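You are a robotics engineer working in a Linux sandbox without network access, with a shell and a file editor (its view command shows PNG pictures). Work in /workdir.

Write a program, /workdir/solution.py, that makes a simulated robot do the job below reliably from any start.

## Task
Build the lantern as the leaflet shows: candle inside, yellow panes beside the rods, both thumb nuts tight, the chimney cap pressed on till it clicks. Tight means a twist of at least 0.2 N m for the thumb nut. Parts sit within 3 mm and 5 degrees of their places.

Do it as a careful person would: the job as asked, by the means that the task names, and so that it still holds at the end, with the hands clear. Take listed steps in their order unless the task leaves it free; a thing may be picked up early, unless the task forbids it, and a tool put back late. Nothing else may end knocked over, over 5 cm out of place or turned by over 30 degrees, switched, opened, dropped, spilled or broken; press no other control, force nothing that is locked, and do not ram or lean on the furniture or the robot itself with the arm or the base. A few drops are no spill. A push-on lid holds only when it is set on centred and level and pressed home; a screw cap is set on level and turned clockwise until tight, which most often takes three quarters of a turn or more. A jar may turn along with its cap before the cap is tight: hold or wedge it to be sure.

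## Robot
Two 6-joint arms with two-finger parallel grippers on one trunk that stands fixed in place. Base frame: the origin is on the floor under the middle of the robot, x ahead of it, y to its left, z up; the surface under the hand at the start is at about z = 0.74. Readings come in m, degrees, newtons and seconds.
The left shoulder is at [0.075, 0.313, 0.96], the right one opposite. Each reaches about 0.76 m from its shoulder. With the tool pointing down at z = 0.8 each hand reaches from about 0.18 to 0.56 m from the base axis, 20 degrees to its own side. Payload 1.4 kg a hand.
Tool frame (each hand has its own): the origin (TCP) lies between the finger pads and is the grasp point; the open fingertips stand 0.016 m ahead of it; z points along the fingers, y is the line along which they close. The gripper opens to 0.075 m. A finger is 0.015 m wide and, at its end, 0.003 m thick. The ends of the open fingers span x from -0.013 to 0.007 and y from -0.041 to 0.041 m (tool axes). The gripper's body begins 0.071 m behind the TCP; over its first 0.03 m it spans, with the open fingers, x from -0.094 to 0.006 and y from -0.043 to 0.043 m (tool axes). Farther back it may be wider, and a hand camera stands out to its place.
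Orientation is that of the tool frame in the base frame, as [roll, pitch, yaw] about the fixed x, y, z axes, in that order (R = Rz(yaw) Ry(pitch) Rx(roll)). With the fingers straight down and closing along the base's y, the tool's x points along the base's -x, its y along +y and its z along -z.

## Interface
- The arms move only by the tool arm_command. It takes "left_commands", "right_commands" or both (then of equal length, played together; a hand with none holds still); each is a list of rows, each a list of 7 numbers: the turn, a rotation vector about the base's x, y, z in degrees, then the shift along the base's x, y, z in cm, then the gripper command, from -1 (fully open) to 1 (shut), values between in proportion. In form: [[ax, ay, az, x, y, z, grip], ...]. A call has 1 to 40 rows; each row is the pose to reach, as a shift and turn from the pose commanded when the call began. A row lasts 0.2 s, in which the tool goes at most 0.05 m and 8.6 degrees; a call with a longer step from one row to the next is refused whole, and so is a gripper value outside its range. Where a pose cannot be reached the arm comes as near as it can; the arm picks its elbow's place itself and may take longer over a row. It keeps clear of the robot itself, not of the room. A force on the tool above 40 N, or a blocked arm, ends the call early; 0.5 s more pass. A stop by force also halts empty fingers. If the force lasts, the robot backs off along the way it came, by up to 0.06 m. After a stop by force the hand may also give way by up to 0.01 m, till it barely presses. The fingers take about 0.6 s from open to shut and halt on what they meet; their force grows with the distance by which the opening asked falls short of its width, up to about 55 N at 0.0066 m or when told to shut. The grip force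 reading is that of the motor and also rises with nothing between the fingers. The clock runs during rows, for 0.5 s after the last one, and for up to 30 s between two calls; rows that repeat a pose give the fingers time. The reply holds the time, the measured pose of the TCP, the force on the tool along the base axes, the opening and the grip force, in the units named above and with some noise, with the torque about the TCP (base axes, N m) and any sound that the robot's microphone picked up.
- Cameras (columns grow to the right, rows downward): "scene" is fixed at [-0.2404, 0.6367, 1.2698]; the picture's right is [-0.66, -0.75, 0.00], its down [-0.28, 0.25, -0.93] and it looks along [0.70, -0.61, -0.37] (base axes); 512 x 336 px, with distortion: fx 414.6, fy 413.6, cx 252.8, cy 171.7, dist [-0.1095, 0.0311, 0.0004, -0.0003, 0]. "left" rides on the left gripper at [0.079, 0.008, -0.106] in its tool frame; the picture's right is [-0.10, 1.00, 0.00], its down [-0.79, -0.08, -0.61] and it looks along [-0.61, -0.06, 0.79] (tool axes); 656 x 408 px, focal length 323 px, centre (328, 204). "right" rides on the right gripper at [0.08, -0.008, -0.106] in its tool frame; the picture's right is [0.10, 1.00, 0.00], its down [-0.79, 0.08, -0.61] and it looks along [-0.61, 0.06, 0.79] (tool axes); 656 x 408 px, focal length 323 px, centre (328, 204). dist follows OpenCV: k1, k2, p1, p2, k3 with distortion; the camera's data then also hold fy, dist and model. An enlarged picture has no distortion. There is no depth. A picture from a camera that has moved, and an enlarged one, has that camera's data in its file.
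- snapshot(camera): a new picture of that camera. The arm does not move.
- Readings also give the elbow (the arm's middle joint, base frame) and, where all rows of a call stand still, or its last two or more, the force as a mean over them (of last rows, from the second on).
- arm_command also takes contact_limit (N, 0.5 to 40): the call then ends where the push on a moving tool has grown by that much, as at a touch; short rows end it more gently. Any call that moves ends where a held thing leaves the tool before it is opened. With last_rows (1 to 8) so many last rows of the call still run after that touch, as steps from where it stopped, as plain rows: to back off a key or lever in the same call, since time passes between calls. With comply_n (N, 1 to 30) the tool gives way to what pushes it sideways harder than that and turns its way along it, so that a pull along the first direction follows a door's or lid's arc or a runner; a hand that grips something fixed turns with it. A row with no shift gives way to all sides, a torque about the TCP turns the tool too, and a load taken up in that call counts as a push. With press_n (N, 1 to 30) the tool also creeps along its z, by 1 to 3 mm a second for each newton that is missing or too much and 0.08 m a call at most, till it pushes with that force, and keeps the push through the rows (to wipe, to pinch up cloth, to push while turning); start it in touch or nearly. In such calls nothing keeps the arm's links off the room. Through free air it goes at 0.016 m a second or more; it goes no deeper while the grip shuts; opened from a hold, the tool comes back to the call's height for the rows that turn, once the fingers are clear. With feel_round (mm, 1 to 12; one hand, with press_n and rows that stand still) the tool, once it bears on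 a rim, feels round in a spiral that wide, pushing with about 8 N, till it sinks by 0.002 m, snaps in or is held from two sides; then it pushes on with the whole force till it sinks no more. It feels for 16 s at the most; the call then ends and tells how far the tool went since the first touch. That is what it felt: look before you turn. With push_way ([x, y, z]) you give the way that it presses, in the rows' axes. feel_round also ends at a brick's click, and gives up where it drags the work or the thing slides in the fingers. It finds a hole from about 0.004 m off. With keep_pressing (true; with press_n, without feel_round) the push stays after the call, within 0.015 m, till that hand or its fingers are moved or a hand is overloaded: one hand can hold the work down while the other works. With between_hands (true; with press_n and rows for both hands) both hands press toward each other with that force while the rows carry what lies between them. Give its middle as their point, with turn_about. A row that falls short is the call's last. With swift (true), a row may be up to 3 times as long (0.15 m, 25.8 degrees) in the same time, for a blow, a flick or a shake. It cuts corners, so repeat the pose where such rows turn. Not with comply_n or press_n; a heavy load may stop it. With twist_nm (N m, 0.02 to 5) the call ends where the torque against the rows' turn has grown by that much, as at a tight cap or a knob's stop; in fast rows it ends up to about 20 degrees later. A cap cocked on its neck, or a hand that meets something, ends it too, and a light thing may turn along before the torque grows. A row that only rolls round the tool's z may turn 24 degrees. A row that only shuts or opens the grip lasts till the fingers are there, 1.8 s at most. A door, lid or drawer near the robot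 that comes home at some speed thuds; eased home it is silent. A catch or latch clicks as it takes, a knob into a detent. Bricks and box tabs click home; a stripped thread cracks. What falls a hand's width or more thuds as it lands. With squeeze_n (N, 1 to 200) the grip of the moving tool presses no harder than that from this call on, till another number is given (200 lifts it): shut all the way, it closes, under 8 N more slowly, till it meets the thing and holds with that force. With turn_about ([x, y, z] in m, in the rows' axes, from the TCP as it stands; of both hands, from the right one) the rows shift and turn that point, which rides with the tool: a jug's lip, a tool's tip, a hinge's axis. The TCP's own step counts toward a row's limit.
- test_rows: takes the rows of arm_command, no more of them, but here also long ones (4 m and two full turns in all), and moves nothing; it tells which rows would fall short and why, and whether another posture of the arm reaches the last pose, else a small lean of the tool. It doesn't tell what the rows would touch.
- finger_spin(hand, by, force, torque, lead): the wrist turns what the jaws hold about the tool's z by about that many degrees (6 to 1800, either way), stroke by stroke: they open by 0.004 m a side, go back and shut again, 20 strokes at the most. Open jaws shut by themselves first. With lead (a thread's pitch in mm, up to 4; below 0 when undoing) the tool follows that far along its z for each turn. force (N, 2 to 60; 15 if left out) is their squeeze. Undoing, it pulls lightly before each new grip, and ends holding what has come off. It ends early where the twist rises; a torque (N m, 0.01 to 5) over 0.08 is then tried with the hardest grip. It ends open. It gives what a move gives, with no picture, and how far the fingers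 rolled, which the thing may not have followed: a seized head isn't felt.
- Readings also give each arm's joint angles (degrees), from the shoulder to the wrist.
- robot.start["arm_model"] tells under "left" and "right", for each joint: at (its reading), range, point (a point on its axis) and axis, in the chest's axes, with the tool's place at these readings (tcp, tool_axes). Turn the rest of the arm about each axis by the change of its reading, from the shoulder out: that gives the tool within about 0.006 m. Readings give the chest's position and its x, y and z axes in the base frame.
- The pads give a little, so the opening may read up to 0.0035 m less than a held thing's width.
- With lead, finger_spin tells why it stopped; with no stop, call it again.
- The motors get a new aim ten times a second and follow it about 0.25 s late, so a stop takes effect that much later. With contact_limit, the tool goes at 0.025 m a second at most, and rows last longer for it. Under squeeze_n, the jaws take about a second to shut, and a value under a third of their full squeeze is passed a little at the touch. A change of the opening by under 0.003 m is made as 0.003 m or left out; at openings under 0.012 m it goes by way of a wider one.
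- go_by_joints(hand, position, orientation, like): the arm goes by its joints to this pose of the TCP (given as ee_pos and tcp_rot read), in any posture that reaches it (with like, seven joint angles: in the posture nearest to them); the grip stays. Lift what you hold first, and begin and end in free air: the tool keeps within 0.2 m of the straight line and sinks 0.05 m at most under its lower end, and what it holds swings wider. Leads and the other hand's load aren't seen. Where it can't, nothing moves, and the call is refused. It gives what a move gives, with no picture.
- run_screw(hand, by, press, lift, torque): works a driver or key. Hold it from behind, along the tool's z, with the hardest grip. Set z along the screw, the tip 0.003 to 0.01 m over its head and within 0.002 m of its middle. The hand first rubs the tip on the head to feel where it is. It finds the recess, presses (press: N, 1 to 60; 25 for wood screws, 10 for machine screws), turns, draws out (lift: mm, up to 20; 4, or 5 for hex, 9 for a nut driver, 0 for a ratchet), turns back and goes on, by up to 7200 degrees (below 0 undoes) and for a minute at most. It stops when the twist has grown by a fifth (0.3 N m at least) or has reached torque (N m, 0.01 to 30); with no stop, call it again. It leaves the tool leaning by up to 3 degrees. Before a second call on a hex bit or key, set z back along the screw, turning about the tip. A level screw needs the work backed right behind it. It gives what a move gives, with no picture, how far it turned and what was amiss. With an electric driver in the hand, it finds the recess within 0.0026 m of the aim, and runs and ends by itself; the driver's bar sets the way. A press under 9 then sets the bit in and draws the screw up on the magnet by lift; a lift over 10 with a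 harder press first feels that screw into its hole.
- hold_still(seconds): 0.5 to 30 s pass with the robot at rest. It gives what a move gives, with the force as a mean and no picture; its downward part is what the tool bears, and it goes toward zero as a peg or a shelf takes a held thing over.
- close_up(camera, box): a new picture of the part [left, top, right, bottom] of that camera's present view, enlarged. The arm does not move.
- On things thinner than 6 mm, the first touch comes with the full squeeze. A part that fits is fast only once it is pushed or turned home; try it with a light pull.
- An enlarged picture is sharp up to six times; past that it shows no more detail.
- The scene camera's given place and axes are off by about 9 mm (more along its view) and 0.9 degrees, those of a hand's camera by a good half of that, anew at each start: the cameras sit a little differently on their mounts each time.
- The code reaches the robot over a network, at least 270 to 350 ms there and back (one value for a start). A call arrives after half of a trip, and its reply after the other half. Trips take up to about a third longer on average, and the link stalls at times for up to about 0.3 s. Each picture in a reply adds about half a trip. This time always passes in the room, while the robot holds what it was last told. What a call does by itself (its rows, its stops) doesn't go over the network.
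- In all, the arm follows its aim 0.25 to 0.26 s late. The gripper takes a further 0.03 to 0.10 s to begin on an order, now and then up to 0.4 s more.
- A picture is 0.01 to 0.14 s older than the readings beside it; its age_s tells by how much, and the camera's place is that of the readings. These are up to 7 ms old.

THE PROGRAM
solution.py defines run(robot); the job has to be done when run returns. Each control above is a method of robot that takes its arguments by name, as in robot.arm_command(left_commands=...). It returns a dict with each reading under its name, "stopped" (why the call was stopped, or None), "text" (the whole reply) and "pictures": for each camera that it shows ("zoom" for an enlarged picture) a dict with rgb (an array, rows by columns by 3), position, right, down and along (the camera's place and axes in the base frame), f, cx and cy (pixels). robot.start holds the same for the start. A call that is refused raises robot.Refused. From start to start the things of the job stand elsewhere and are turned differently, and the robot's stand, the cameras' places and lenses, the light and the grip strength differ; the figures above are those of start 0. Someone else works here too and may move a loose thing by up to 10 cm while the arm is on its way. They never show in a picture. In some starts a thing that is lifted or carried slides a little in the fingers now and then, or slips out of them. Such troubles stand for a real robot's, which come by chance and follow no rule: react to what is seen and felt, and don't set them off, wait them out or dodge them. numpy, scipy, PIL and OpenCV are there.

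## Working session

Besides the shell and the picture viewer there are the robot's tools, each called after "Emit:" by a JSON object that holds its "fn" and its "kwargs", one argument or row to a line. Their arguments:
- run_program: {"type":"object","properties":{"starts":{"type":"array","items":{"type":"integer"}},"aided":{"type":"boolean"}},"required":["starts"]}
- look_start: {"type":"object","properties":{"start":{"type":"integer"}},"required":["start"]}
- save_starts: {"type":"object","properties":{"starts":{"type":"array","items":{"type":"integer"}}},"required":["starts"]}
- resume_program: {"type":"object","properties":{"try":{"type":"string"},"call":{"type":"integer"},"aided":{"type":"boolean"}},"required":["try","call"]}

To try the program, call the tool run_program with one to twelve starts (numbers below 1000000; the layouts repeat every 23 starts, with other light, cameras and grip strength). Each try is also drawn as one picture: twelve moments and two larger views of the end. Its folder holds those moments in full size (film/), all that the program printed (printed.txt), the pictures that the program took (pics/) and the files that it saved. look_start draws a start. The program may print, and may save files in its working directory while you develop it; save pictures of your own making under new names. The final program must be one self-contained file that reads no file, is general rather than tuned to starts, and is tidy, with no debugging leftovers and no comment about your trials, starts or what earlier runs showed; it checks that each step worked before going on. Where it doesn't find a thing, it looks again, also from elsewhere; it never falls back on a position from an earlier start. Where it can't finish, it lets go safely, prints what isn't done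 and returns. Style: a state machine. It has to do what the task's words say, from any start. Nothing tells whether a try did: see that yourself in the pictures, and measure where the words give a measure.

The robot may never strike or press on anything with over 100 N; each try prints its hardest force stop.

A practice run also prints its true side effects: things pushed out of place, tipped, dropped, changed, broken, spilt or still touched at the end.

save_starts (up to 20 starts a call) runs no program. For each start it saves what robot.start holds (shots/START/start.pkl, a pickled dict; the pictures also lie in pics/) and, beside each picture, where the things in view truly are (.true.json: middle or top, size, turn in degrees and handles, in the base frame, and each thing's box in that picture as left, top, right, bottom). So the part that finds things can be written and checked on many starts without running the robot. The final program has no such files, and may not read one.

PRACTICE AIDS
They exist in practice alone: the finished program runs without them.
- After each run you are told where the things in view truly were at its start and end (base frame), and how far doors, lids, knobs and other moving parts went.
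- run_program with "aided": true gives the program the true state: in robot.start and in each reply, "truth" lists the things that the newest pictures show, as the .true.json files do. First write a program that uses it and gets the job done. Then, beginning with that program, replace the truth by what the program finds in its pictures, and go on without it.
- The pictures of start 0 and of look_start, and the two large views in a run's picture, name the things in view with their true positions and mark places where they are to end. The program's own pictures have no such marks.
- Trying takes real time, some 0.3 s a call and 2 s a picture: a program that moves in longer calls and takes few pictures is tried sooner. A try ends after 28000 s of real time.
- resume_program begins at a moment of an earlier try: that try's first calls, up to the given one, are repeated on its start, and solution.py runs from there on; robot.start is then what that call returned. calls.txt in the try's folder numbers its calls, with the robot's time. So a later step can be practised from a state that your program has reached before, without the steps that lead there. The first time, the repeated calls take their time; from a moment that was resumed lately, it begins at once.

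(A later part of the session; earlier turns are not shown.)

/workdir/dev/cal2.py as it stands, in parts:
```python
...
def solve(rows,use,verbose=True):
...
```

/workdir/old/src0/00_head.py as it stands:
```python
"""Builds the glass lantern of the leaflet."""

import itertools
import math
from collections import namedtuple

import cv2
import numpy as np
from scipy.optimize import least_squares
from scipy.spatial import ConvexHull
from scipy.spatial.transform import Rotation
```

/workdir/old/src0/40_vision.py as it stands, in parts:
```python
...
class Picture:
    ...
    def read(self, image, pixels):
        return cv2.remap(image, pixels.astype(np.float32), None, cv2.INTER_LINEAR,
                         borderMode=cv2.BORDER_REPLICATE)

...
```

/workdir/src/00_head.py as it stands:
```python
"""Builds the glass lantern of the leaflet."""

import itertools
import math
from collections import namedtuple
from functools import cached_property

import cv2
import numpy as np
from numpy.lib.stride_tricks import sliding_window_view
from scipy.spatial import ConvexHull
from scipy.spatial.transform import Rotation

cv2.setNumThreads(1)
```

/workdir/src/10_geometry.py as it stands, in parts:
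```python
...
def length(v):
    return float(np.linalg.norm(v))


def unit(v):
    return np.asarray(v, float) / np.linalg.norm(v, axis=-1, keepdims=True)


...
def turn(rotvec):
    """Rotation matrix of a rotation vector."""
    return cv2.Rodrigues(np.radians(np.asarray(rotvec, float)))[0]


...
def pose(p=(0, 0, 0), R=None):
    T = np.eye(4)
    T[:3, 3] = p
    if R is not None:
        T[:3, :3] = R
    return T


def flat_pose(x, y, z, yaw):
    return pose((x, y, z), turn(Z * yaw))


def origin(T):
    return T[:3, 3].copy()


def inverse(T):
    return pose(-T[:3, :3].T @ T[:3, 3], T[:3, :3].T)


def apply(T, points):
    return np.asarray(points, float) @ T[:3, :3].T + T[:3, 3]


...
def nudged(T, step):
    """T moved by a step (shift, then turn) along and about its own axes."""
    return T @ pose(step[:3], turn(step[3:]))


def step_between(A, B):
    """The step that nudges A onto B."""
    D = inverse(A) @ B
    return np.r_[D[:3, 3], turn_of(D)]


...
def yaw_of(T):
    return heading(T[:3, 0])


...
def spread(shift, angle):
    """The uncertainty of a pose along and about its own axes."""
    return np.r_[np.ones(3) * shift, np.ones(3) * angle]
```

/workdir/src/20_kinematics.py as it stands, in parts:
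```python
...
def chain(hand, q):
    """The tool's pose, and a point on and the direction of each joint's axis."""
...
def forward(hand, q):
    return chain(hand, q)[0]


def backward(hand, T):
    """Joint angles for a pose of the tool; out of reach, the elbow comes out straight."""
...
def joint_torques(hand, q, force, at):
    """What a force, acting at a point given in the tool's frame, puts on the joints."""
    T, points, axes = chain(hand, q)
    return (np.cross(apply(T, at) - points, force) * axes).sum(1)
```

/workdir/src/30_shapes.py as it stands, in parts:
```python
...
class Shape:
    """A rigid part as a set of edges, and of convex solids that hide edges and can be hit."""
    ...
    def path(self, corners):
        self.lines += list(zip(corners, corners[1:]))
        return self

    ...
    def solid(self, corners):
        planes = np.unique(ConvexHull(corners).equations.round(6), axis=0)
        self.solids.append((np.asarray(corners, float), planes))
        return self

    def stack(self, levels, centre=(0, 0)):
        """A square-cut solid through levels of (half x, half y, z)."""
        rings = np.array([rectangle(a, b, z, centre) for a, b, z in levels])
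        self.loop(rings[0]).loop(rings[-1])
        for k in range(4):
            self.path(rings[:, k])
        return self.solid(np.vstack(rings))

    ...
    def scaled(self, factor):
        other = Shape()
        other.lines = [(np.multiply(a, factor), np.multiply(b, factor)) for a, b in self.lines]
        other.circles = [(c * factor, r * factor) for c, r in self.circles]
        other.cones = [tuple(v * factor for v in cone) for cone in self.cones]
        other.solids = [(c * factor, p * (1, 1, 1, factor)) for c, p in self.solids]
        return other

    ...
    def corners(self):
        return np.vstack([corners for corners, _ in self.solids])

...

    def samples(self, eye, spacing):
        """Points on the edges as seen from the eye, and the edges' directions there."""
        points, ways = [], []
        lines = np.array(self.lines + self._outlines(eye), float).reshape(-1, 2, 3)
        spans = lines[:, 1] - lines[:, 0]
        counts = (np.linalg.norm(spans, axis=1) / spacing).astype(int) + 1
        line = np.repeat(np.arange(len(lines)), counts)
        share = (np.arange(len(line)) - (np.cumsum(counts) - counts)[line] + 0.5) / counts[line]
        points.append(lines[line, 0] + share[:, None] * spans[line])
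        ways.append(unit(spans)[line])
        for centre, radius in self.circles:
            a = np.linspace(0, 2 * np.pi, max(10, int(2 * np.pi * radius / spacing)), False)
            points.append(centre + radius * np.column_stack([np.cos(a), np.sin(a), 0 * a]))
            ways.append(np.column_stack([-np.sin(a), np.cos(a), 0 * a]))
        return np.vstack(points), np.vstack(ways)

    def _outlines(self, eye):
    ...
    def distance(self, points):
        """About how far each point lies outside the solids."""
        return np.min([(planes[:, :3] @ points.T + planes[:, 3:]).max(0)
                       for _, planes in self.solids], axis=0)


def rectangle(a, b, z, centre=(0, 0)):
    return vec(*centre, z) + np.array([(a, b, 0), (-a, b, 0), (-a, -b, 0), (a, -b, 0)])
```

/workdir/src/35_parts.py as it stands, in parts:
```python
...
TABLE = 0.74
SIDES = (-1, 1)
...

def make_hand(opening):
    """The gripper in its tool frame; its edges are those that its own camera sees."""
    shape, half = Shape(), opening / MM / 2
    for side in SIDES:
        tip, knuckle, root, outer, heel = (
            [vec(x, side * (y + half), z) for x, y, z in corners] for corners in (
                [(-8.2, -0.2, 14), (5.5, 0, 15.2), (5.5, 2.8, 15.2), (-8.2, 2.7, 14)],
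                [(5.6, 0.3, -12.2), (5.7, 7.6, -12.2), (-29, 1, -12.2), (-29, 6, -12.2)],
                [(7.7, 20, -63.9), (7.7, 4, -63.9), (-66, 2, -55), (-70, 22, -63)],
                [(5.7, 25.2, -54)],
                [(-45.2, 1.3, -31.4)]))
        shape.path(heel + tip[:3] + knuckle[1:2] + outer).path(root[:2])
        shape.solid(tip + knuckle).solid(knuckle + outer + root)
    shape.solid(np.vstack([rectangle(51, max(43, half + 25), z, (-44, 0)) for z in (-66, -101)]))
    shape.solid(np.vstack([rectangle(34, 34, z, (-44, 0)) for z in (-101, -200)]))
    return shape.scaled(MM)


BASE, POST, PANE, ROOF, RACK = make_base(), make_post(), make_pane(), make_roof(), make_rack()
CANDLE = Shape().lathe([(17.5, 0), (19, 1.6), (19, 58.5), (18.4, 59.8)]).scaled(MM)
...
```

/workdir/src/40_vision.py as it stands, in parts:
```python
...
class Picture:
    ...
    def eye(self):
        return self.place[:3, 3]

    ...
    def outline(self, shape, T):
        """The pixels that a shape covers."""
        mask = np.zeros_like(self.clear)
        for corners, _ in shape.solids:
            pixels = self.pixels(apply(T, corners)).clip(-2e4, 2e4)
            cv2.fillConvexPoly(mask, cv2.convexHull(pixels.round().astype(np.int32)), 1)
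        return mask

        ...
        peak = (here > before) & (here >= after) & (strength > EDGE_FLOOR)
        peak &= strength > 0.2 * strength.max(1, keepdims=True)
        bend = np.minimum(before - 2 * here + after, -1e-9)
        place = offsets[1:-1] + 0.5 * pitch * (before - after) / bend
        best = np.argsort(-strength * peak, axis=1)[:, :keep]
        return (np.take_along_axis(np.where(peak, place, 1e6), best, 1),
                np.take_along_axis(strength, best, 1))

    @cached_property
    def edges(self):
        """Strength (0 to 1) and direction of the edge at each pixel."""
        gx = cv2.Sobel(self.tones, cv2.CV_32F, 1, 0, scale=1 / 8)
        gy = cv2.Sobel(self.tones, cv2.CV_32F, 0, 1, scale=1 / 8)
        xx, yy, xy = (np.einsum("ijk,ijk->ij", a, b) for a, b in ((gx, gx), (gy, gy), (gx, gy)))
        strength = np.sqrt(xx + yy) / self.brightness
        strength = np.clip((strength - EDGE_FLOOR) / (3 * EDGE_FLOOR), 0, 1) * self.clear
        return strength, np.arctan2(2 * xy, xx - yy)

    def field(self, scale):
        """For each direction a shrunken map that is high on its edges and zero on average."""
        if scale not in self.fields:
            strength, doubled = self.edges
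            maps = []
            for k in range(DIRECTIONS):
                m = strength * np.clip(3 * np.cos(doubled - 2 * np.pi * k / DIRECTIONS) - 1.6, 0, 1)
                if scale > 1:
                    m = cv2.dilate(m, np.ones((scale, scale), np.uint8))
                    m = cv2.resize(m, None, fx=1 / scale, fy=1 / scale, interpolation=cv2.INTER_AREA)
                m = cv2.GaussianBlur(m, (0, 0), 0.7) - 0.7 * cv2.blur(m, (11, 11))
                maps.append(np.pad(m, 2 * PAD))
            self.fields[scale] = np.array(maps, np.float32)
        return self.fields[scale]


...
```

View /workdir/tmp/a.png

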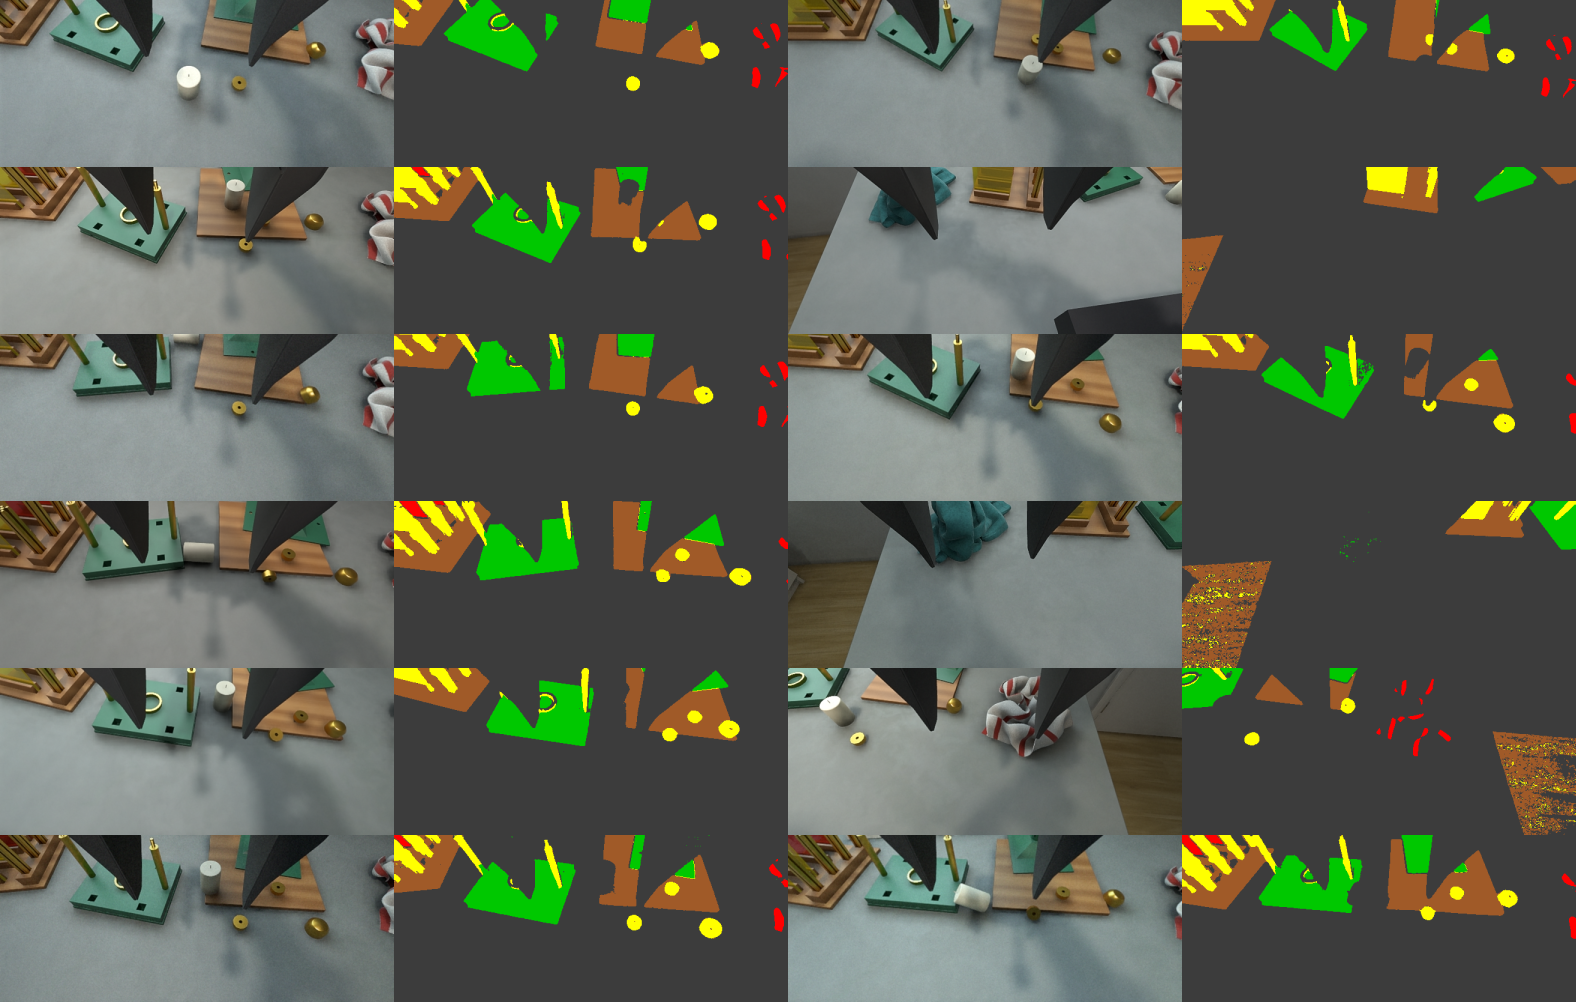

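```bash
cd /workdir; df -h /workdir | tail -1; python - <<'EOF'
import pickle
L=pickle.load(open('runs/012_start12/log.pkl','rb'))
for n,r in L[:3]+L[5:7]: print(n,[k for k in r if k not in('qc','hand')]); 
print(L[2][1]['text'][:600]); print({k:v for k,v in L[6][1]['pictures']['zoom'].items() if k!='rgb'})
print(L[0][1]['text'][:900])
EOF
python - <<'EOF'
s=open('/workdir/src/35_parts.py').read()
old=s[s.index("def make_hand"):s.index("BASE, POST")]
new='''@lru_cache(maxsize=None)
def make_hand(half, camera=False):
    """The gripper in its tool frame, for half its opening; its edges are those its camera sees."""
    shape = Shape()
    for side in SIDES:
        tip, knuckle, root, outer, heel = (
            [vec(x, side * (y + half), z) for x, y, z in corners] for corners in (
                [(-7.7, -0.2, 14.8), (6, 0, 16), (6, 2.8, 16), (-7.7, 2.7, 14.8)],
                [(6.1, 0.3, -11.4), (6.2, 7.6, -11.4), (-28.5, 1, -11.4), (-28.5, 6, -11.4)],
                [(8.2, 20, -63.1), (8.2, 4, -63.1), (-66, 2, -55), (-70, 22, -63)],
                [(6.2, 25.2, -53.2)],
                [(-44.7, 1.3, -30.6)]))
        shape.path(heel + tip[:3] + knuckle[1:2] + outer).path(root[:2])
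        shape.solid(tip + knuckle).solid(knuckle + outer + root)
    shape.solid(np.vstack([rectangle(51, max(43, half + 25), z, (-44, 0)) for z in (-65, -101)]))
    shape.solid(np.vstack([rectangle(34, 34, z, (-44, 0)) for z in (-101, -200)]))
    if camera:
        lens = pose((80, 0, -106), turn(-Y * 37.5))
        shape.solid(apply(lens, np.vstack([rectangle(22, 30, z) for z in (3, -28)])))
        shape.solid(np.vstack([rectangle(50, 12, z, (40, 0)) for z in (-122, -140)]))
    return shape.scaled(MM)


def hand_shape(opening, camera=False):
    return make_hand(round(opening / MM * 2) / 4, camera)


'''
s=s.replace(old,new)
s+='''PLATFORM = Shape().stack([(150, 500, 740), (150, 500, 915)]).scaled(MM)
'''
open('/workdir/src/35_parts.py','w').write(s)
s=open('/workdir/src/00_head.py').read().replace("import cached_property","import cached_property, lru_cache"); open('/workdir/src/00_head.py','w').write(s)
s=open('/workdir/src/30_shapes.py').read()
s=s.replace('''    def samples(self, eye, spacing):
        """Points on the edges as seen from the eye, and the edges' directions there."""
        points, ways = [], []
        lines = np.array(self.lines + self._outlines(eye), float).reshape(-1, 2, 3)
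        spans = lines[:, 1] - lines[:, 0]
        counts = (np.linalg.norm(spans, axis=1) / spacing).astype(int) + 1
        line = np.repeat(np.arange(len(lines)), counts)
        share = (np.arange(len(line)) - (np.cumsum(counts) - counts)[line] + 0.5) / counts[line]
        points.append(lines[line, 0] + share[:, None] * spans[line])
        ways.append(unit(spans)[line])
''','''    @cached_property
    def skin(self):
        """Points spread over the solids' surfaces."""
        lines = [corners[[face[k - 1], face[k]]] for corners, _ in self.solids
                 for face in ConvexHull(corners).simplices for k in range(3)]
        points = np.vstack([self.corners, spread_along(lines, 8 * MM)[0]])
        return points[np.unique((points / (3 * MM)).round(), axis=0, return_index=True)[1]]

    def samples(self, eye, spacing):
        """Points on the edges as seen from the eye, and the edges' directions there."""
        points, ways = ([part] for part in spread_along(self.lines + self._outlines(eye), spacing))
''')
s=s.replace('''def rectangle(''','''def spread_along(lines, spacing):
    """Evenly spaced points on straight lines, and the lines' directions there."""
    lines = np.array(lines, float).reshape(-1, 2, 3)
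    spans = lines[:, 1] - lines[:, 0]
    counts = (np.linalg.norm(spans, axis=1) / spacing).astype(int) + 1
    line = np.repeat(np.arange(len(lines)), counts)
    share = (np.arange(len(line)) - (np.cumsum(counts) - counts)[line] + 0.5) / counts[line]
    return lines[line, 0] + share[:, None] * spans[line], unit(spans)[line]


def gap_between(a, A, b, B, limit):
    """The gap between shape a at pose A and shape b at pose B, as far as it is under the limit."""
    gap = limit
    if length(apply(A, a.middle) - apply(B, b.middle)) < a.radius + b.radius + limit:
        for one, other, T in ((a, b, inverse(B) @ A), (b, a, inverse(A) @ B)):
            points = apply(T, one.skin)
            points = points[(np.abs(points - other.middle) < other.extent + limit).all(1)]
            if len(points):
                gap = min(gap, other.distance(points).min())
    return gap


def rectangle(''')
s=s.replace('''    @cached_property
    def radius(self):''','''    @cached_property
    def extent(self):
        return self.corners.max(0) - self.middle

    @cached_property
    def radius(self):''')
open('/workdir/src/30_shapes.py','w').write(s)
s=open('/workdir/src/40_vision.py').read()
s=s.replace('''    @cached_property
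    def edges(self):''','''    @cached_property
    def colours(self):
        """A mask for each material's colour."""
        r, g, b = cv2.split(np.log(cv2.GaussianBlur(self.rgb, (0, 0), 0.8).astype(np.float32) + 6))
        red, yellow = r - g + 0.03, g - b - 0.02
        brass = (yellow - np.maximum(red, 0) > 0.25) & (red > -0.2)
        return {"green": (red < -0.17) & (yellow > 0.03),
                "brass": brass,
                "wood": (red > 0.14) & (yellow > 0.12) & ~brass & (red - yellow < 0.2),
                "red": (red > 0.4) & (red - yellow > 0.3),
                "white": (np.abs(red - 0.02) < 0.17) & (np.abs(yellow - 0.05) < 0.17) & (g > 4.1)}

    def coloured(self, shape, T, colours):
        """The share of a shape's pixels that have one of the colours."""
        inside = (self.outline(shape, T) & self.clear) > 0
        fitting = np.any([self.colours[colour][inside] for colour in colours], axis=0)
        return fitting.sum() / max(inside.sum(), 1)

    @cached_property
    def edges(self):''')
open('/workdir/src/40_vision.py','w').write(s)
EOF
cat > src/50_calibration.py <<'EOF'
# ---------------------------------------------------------------- self-calibration


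class Calibration:
    """A Kalman filter that learns from pictures of the fingers and of the lantern's base
    where each tool and camera truly is for given readings, and where the base stands."""

    OFFSET, FLEX, LOCAL, ROOT, MOUNT = (np.arange(6) + 6 * k for k in range(5))
    FIRST, PLACE = {"left": 0, "right": 30}, np.arange(60, 63)
    MEAN = np.r_[np.zeros(6), 0, 1.2, -1, 8, 13, 3, np.zeros(10), -1.1, np.zeros(7)]
    LOCAL_DOUBT = vec(0.06, 0.1, 0.1, 0.15, 0.15, 0.15)
    DOUBT = np.r_[0.15, 0.8, 0.8, 2.5, 2, 2, 0.1, 1, 2, 4, 3, 6, LOCAL_DOUBT,
                  12 * MM, 2 * MM, 3 * MM, 0.1, 0.4, 0.3, 4 * MM, 3 * MM, 5 * MM, 0.35, 0.35, 0.35]
    BACKLASH = vec(0.12, 0.04, 0.04, 0.05, 0.05, 0.05)
    HAND_CENTRE = vec(-0.04, 0, -0.12)

    def __init__(self, given_mounts):
        self.given_mounts = given_mounts
        self.x = np.r_[self.MEAN, self.MEAN, 0, 0, 0]
        self.cov = np.diag(np.r_[self.DOUBT, self.DOUBT, 1, 1, 1] ** 2)
        self.last_seen = {hand: np.zeros(6) for hand in ROOTS}

    def part(self, hand, which):
        return self.x[self.FIRST[hand] + which]

    def nearness(self, hand, q):
        """How much of the error seen in the last picture is still there in this posture."""
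        return math.exp(-np.abs(q - self.last_seen[hand]).max() / 40)

    def levers(self, hand, q):
        return joint_torques(hand, q, -Z, self.HAND_CENTRE)

    def true_joints(self, hand, q):
        return (q + self.part(hand, self.OFFSET) + self.part(hand, self.FLEX) * self.levers(hand, q)
                + self.part(hand, self.LOCAL) * self.nearness(hand, q))

    def root_error(self, hand):
        return nudged(pose(ROOTS[hand]), self.part(hand, self.ROOT)) @ pose(-ROOTS[hand])

    def tool(self, hand, q):
        return self.root_error(hand) @ forward(hand, self.true_joints(hand, q))

    def joints(self, hand, T):
        """The readings at which the tool truly has the pose T."""
        wanted = q = backward(hand, inverse(self.root_error(hand)) @ T)
        for _ in range(2):
            q = wanted - (self.true_joints(hand, q) - q)
        return q

    def mount(self, hand):
        return nudged(self.given_mounts[hand], self.part(hand, self.MOUNT))

    def camera(self, hand, q):
        return self.tool(hand, q) @ self.mount(hand)

    @property
    def base(self):
        x, y, yaw = self.x[self.PLACE]
        return flat_pose(x, y, TABLE, yaw)

    def place_base(self, T):
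        """Start afresh with the base somewhere near T."""
        self.x[self.PLACE] = T[0, 3], T[1, 3], yaw_of(T)
        self.cov[self.PLACE], self.cov[:, self.PLACE] = 0, 0
        self.cov[self.PLACE, self.PLACE] = np.square([0.03, 0.03, 10])

    def learn(self, model, noise):
        """An iterated update; model gives the residual and its rates for the present state."""
        start = self.x.copy()
        for _ in range(3):
            residual, H = model()
            gain = self.cov @ H.T @ np.linalg.inv(H @ self.cov @ H.T + noise)
            self.x = start + gain @ (residual + H @ (self.x - start))
        rest = np.eye(len(start)) - gain @ H
        self.cov = rest @ self.cov @ rest.T + gain @ noise @ gain.T

    def see_fingers(self, hand, seen, info):
        """seen is the tool's pose in its camera's frame."""
        def model():
            mount, H = self.mount(hand), np.zeros((6, len(self.x)))
            H[:, self.FIRST[hand] + self.MOUNT] = -frame_rates(mount, np.eye(4))
            return step_between(inverse(mount), seen), H
        self.learn(model, covariance(info) + np.diag(spread(0.2 * MM, 0.2) ** 2))

    def base_rates(self, hand, q):
        """How the base's seen pose changes with the state, and the noise that backlash adds."""
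        base, first, H = self.base, self.FIRST[hand], np.zeros((6, len(self.x)))
        _, points, axes = chain(hand, self.true_joints(hand, q))
        joints = -turn_rates(points, axes, base)
        H[:, first + self.OFFSET] = joints
        H[:, first + self.FLEX] = joints * self.levers(hand, q)
        H[:, first + self.LOCAL] = joints * self.nearness(hand, q)
        H[:, first + self.ROOT] = -frame_rates(pose(ROOTS[hand]), base)
        H[:, first + self.MOUNT] = -frame_rates(self.camera(hand, q), base)
        H[:, self.PLACE] = frame_rates(pose(origin(base)), base)[:, [0, 1, 5]]
        return H, joints * self.BACKLASH ** 2 @ joints.T

    def base_doubt(self, hand, q):
        """The spread of the pose at which a camera will see the base."""
        H, backlash = self.base_rates(hand, q)
        return np.sqrt(np.diag(H @ self.cov @ H.T + backlash)) + spread(1 * MM, 0.2)

    def see_base(self, hand, q, seen, info):
        """seen is the base's pose in the camera's frame."""
        def model():
            residual = step_between(self.base, self.camera(hand, q) @ seen)
            return residual, self.base_rates(hand, q)[0]
        local, kept = self.FIRST[hand] + self.LOCAL, self.nearness(hand, q)
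        self.x[local] *= kept
        self.cov[local] *= kept
        self.cov[:, local] *= kept
        self.cov[local, local] += (1 - kept ** 2) * self.LOCAL_DOUBT ** 2
        self.cov[self.PLACE, self.PLACE] += np.square([0.1 * MM, 0.1 * MM, 0.05])
        self.last_seen[hand] = q
        H, backlash = self.base_rates(hand, q)
        noise = covariance(info) + backlash + np.diag(spread(0.25 * MM, 0.06) ** 2)
        residual = model()[0]
        if residual @ np.linalg.solve(H @ self.cov @ H.T + noise, residual) > 40:
            self.place_base(self.base)
        self.learn(model, noise)


def covariance(info):
    return np.linalg.inv(info + np.diag(1 / spread(0.05, 20) ** 2))


def turn_rates(points, axes, T):
    """The step of T for one degree about each of the axes, which pass through the points."""
    shifts = np.radians(np.cross(axes, origin(T) - points))
    return np.hstack([shifts @ T[:3, :3], axes @ T[:3, :3]]).T


def frame_rates(frame, T):
    """The step of T when it rides on a frame that makes a unit step."""
    axes = frame[:3, :3].T
    shifts = np.vstack([(axes @ T[:3, :3]).T, np.zeros((3, 3))])
    return np.hstack([shifts, turn_rates(np.tile(origin(frame), (3, 1)), axes, T)])
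EOF
```

```text
/dev/vda        252G  2.0G   80G   3% /
path ['stopped', 'text', 't', 'left_ee_pos', 'left_tcp_rot', 'left_force', 'left_moment', 'left_opening', 'left_gripper_force', 'left_joint angles', 'left_elbow', 'right_ee_pos', 'right_tcp_rot', 'right_force', 'right_moment', 'right_opening', 'right_gripper_force', 'right_joint angles', 'right_elbow', "left joints allow a turn about the tool's z of", 'chest position', 'chest axes', 'truth', 'pictures']
path ['stopped', 'text', 't', 'left_ee_pos', 'left_tcp_rot', 'left_force', 'left_moment', 'left_opening', 'left_gripper_force', 'left_joint angles', 'left_elbow', 'right_ee_pos', 'right_tcp_rot', 'right_force', 'right_moment', 'right_opening', 'right_gripper_force', 'right_joint angles', 'right_elbow', "right joints allow a turn about the tool's z of", 'chest position', 'chest axes', 'truth', 'pictures']
snap ['stopped', 'text', 'taken', 'truth', 'pictures']
snap ['stopped', 'text', 'taken', 'truth', 'pictures']
zoom ['stopped', 'text', '4.00 times; it has an f, cx and cy of its own', 'truth', 'pictures']
taken
{'position': array([ 0.3161, -0.2703,  0.9632]), 'right': array([-0.2491,  0.9684, -0.0124]), 'down': array([0.6767, 0.1832, 0.7132]), 'along': array([ 0.6929,  0.1692, -0.701 ]), 'f': 1292.0, 'cx': 330.0, 'cy': 546.8, 'age_s': 0.028}
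t: 1.6
left_ee_pos: [0.2496, 0.4011, 0.9997]
left_tcp_rot: [179.9, 14.6, -179.8]
left_force: [5.9, 2.3, 4.3]
left_moment: [-0.02, 0.19, 0.04]
left_opening: 0.075
left_gripper_force: 0.0
left_joint angles: [-27.9, -15.8, 0.0, 112.7, 70.0, 83.4, -27.0]
left_elbow: [0.0141, 0.276, 1.2142]
right_ee_pos: [0.3125, -0.1176, 0.9652]
right_tcp_rot: [-179.7, -0.1, -179.8]
right_force: [0.0, -0.2, -0.8]
right_moment: [0.01, 0.02, 0.03]
right_opening: 0.075
right_gripper_force: 0.1
right_joint angles: [31.8, 17.0, 0.0, 88.4, 74.9, 90.2, 31.5]
right_elbow: [0.143, -0.249, 1.212]
left joints allow a turn about the tool's z of: [90.0, -160.0]
chest position: [-0.0001, -0.0, 0.9601]
chest axes: [[1.0, 0.0, 0.0], [0.0, 1.0, 0.0], [0.0, 0.0, 1.0]]
```

```bash
cd /workdir; ls -la src dev tmp | head -100
```

```text
dev:
total 92
drwxr-xr-x  2 agent agent 4096 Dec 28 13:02 .
drwxr-xr-x 10 agent agent 4096 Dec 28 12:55 ..
-rw-r--r--  1 agent agent  677 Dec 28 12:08 an1.py
-rw-r--r--  1 agent agent 3960 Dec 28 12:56 base.py
-rw-r--r--  1 agent agent 2000 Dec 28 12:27 cal1.py
-rw-r--r--  1 agent agent 2009 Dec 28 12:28 cal2.py
-rw-r--r--  1 agent agent 1854 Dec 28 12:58 cal3.py
-rw-r--r--  1 agent agent 1013 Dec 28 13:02 col1.py
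-rw-r--r--  1 agent agent 1715 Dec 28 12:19 fitbase.py
-rw-r--r--  1 agent agent 1275 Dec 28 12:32 fitbase2.py
-rw-r--r--  1 agent agent 1318 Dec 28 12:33 fitbase3.py
-rw-r--r--  1 agent agent 2326 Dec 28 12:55 fitfinger.py
-rw-r--r--  1 agent agent 4694 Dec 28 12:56 fitparts.py
-rw-r--r--  1 agent agent 1720 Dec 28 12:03 kin.py
-rw-r--r--  1 agent agent  898 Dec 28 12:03 kin0.py
-rw-r--r--  1 agent agent 5614 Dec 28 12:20 lib0.py
-rw-r--r--  1 agent agent  594 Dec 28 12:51 mont.py
-rw-r--r--  1 agent agent 1198 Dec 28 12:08 plot.py
-rw-r--r--  1 agent agent 1595 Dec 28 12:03 reach1.py
-rw-r--r--  1 agent agent  556 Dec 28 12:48 t1.py
-rw-r--r--  1 agent agent  481 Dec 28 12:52 zooms.py

src:
total 52
drwxr-xr-x  2 agent agent  4096 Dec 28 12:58 .
drwxr-xr-x 10 agent agent  4096 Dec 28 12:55 ..
-rw-r--r--  1 agent agent   352 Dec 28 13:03 00_head.py
-rw-r--r--  1 agent agent  2649 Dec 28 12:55 10_geometry.py
-rw-r--r--  1 agent agent  2782 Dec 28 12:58 20_kinematics.py
-rw-r--r--  1 agent agent  6112 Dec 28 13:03 30_shapes.py
-rw-r--r--  1 agent agent  3764 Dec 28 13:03 35_parts.py
-rw-r--r--  1 agent agent 12032 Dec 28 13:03 40_vision.py
-rw-r--r--  1 agent agent  6269 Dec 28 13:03 50_calibration.py

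tmp:
total 15336
drwxr-xr-x  2 agent agent    4096 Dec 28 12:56 .
drwxr-xr-x 10 agent agent    4096 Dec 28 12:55 ..
-rw-r--r--  1 agent agent 1192557 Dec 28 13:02 a.png
-rw-r--r--  1 agent agent 2111751 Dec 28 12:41 b.png
-rw-r--r--  1 agent agent   77949 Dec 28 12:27 cal_009_start1.pkl
-rw-r--r--  1 agent agent   79536 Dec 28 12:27 cal_009_start12.pkl
-rw-r--r--  1 agent agent   77745 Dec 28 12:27 cal_009_start2.pkl
-rw-r--r--  1 agent agent 1172743 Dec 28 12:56 candle.png
-rw-r--r--  1 agent agent 1185299 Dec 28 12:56 cap.png
-rw-r--r--  1 agent agent   19068 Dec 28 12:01 layouts.txt
-rw-r--r--  1 agent agent  952246 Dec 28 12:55 nut.png
-rw-r--r--  1 agent agent 1254974 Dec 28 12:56 post.png
-rw-r--r--  1 agent agent 2785121 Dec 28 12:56 rack.png
-rw-r--r--  1 agent agent 1489370 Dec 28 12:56 roof.png
-rw-r--r--  1 agent agent 3272060 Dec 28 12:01 scenes.png
```

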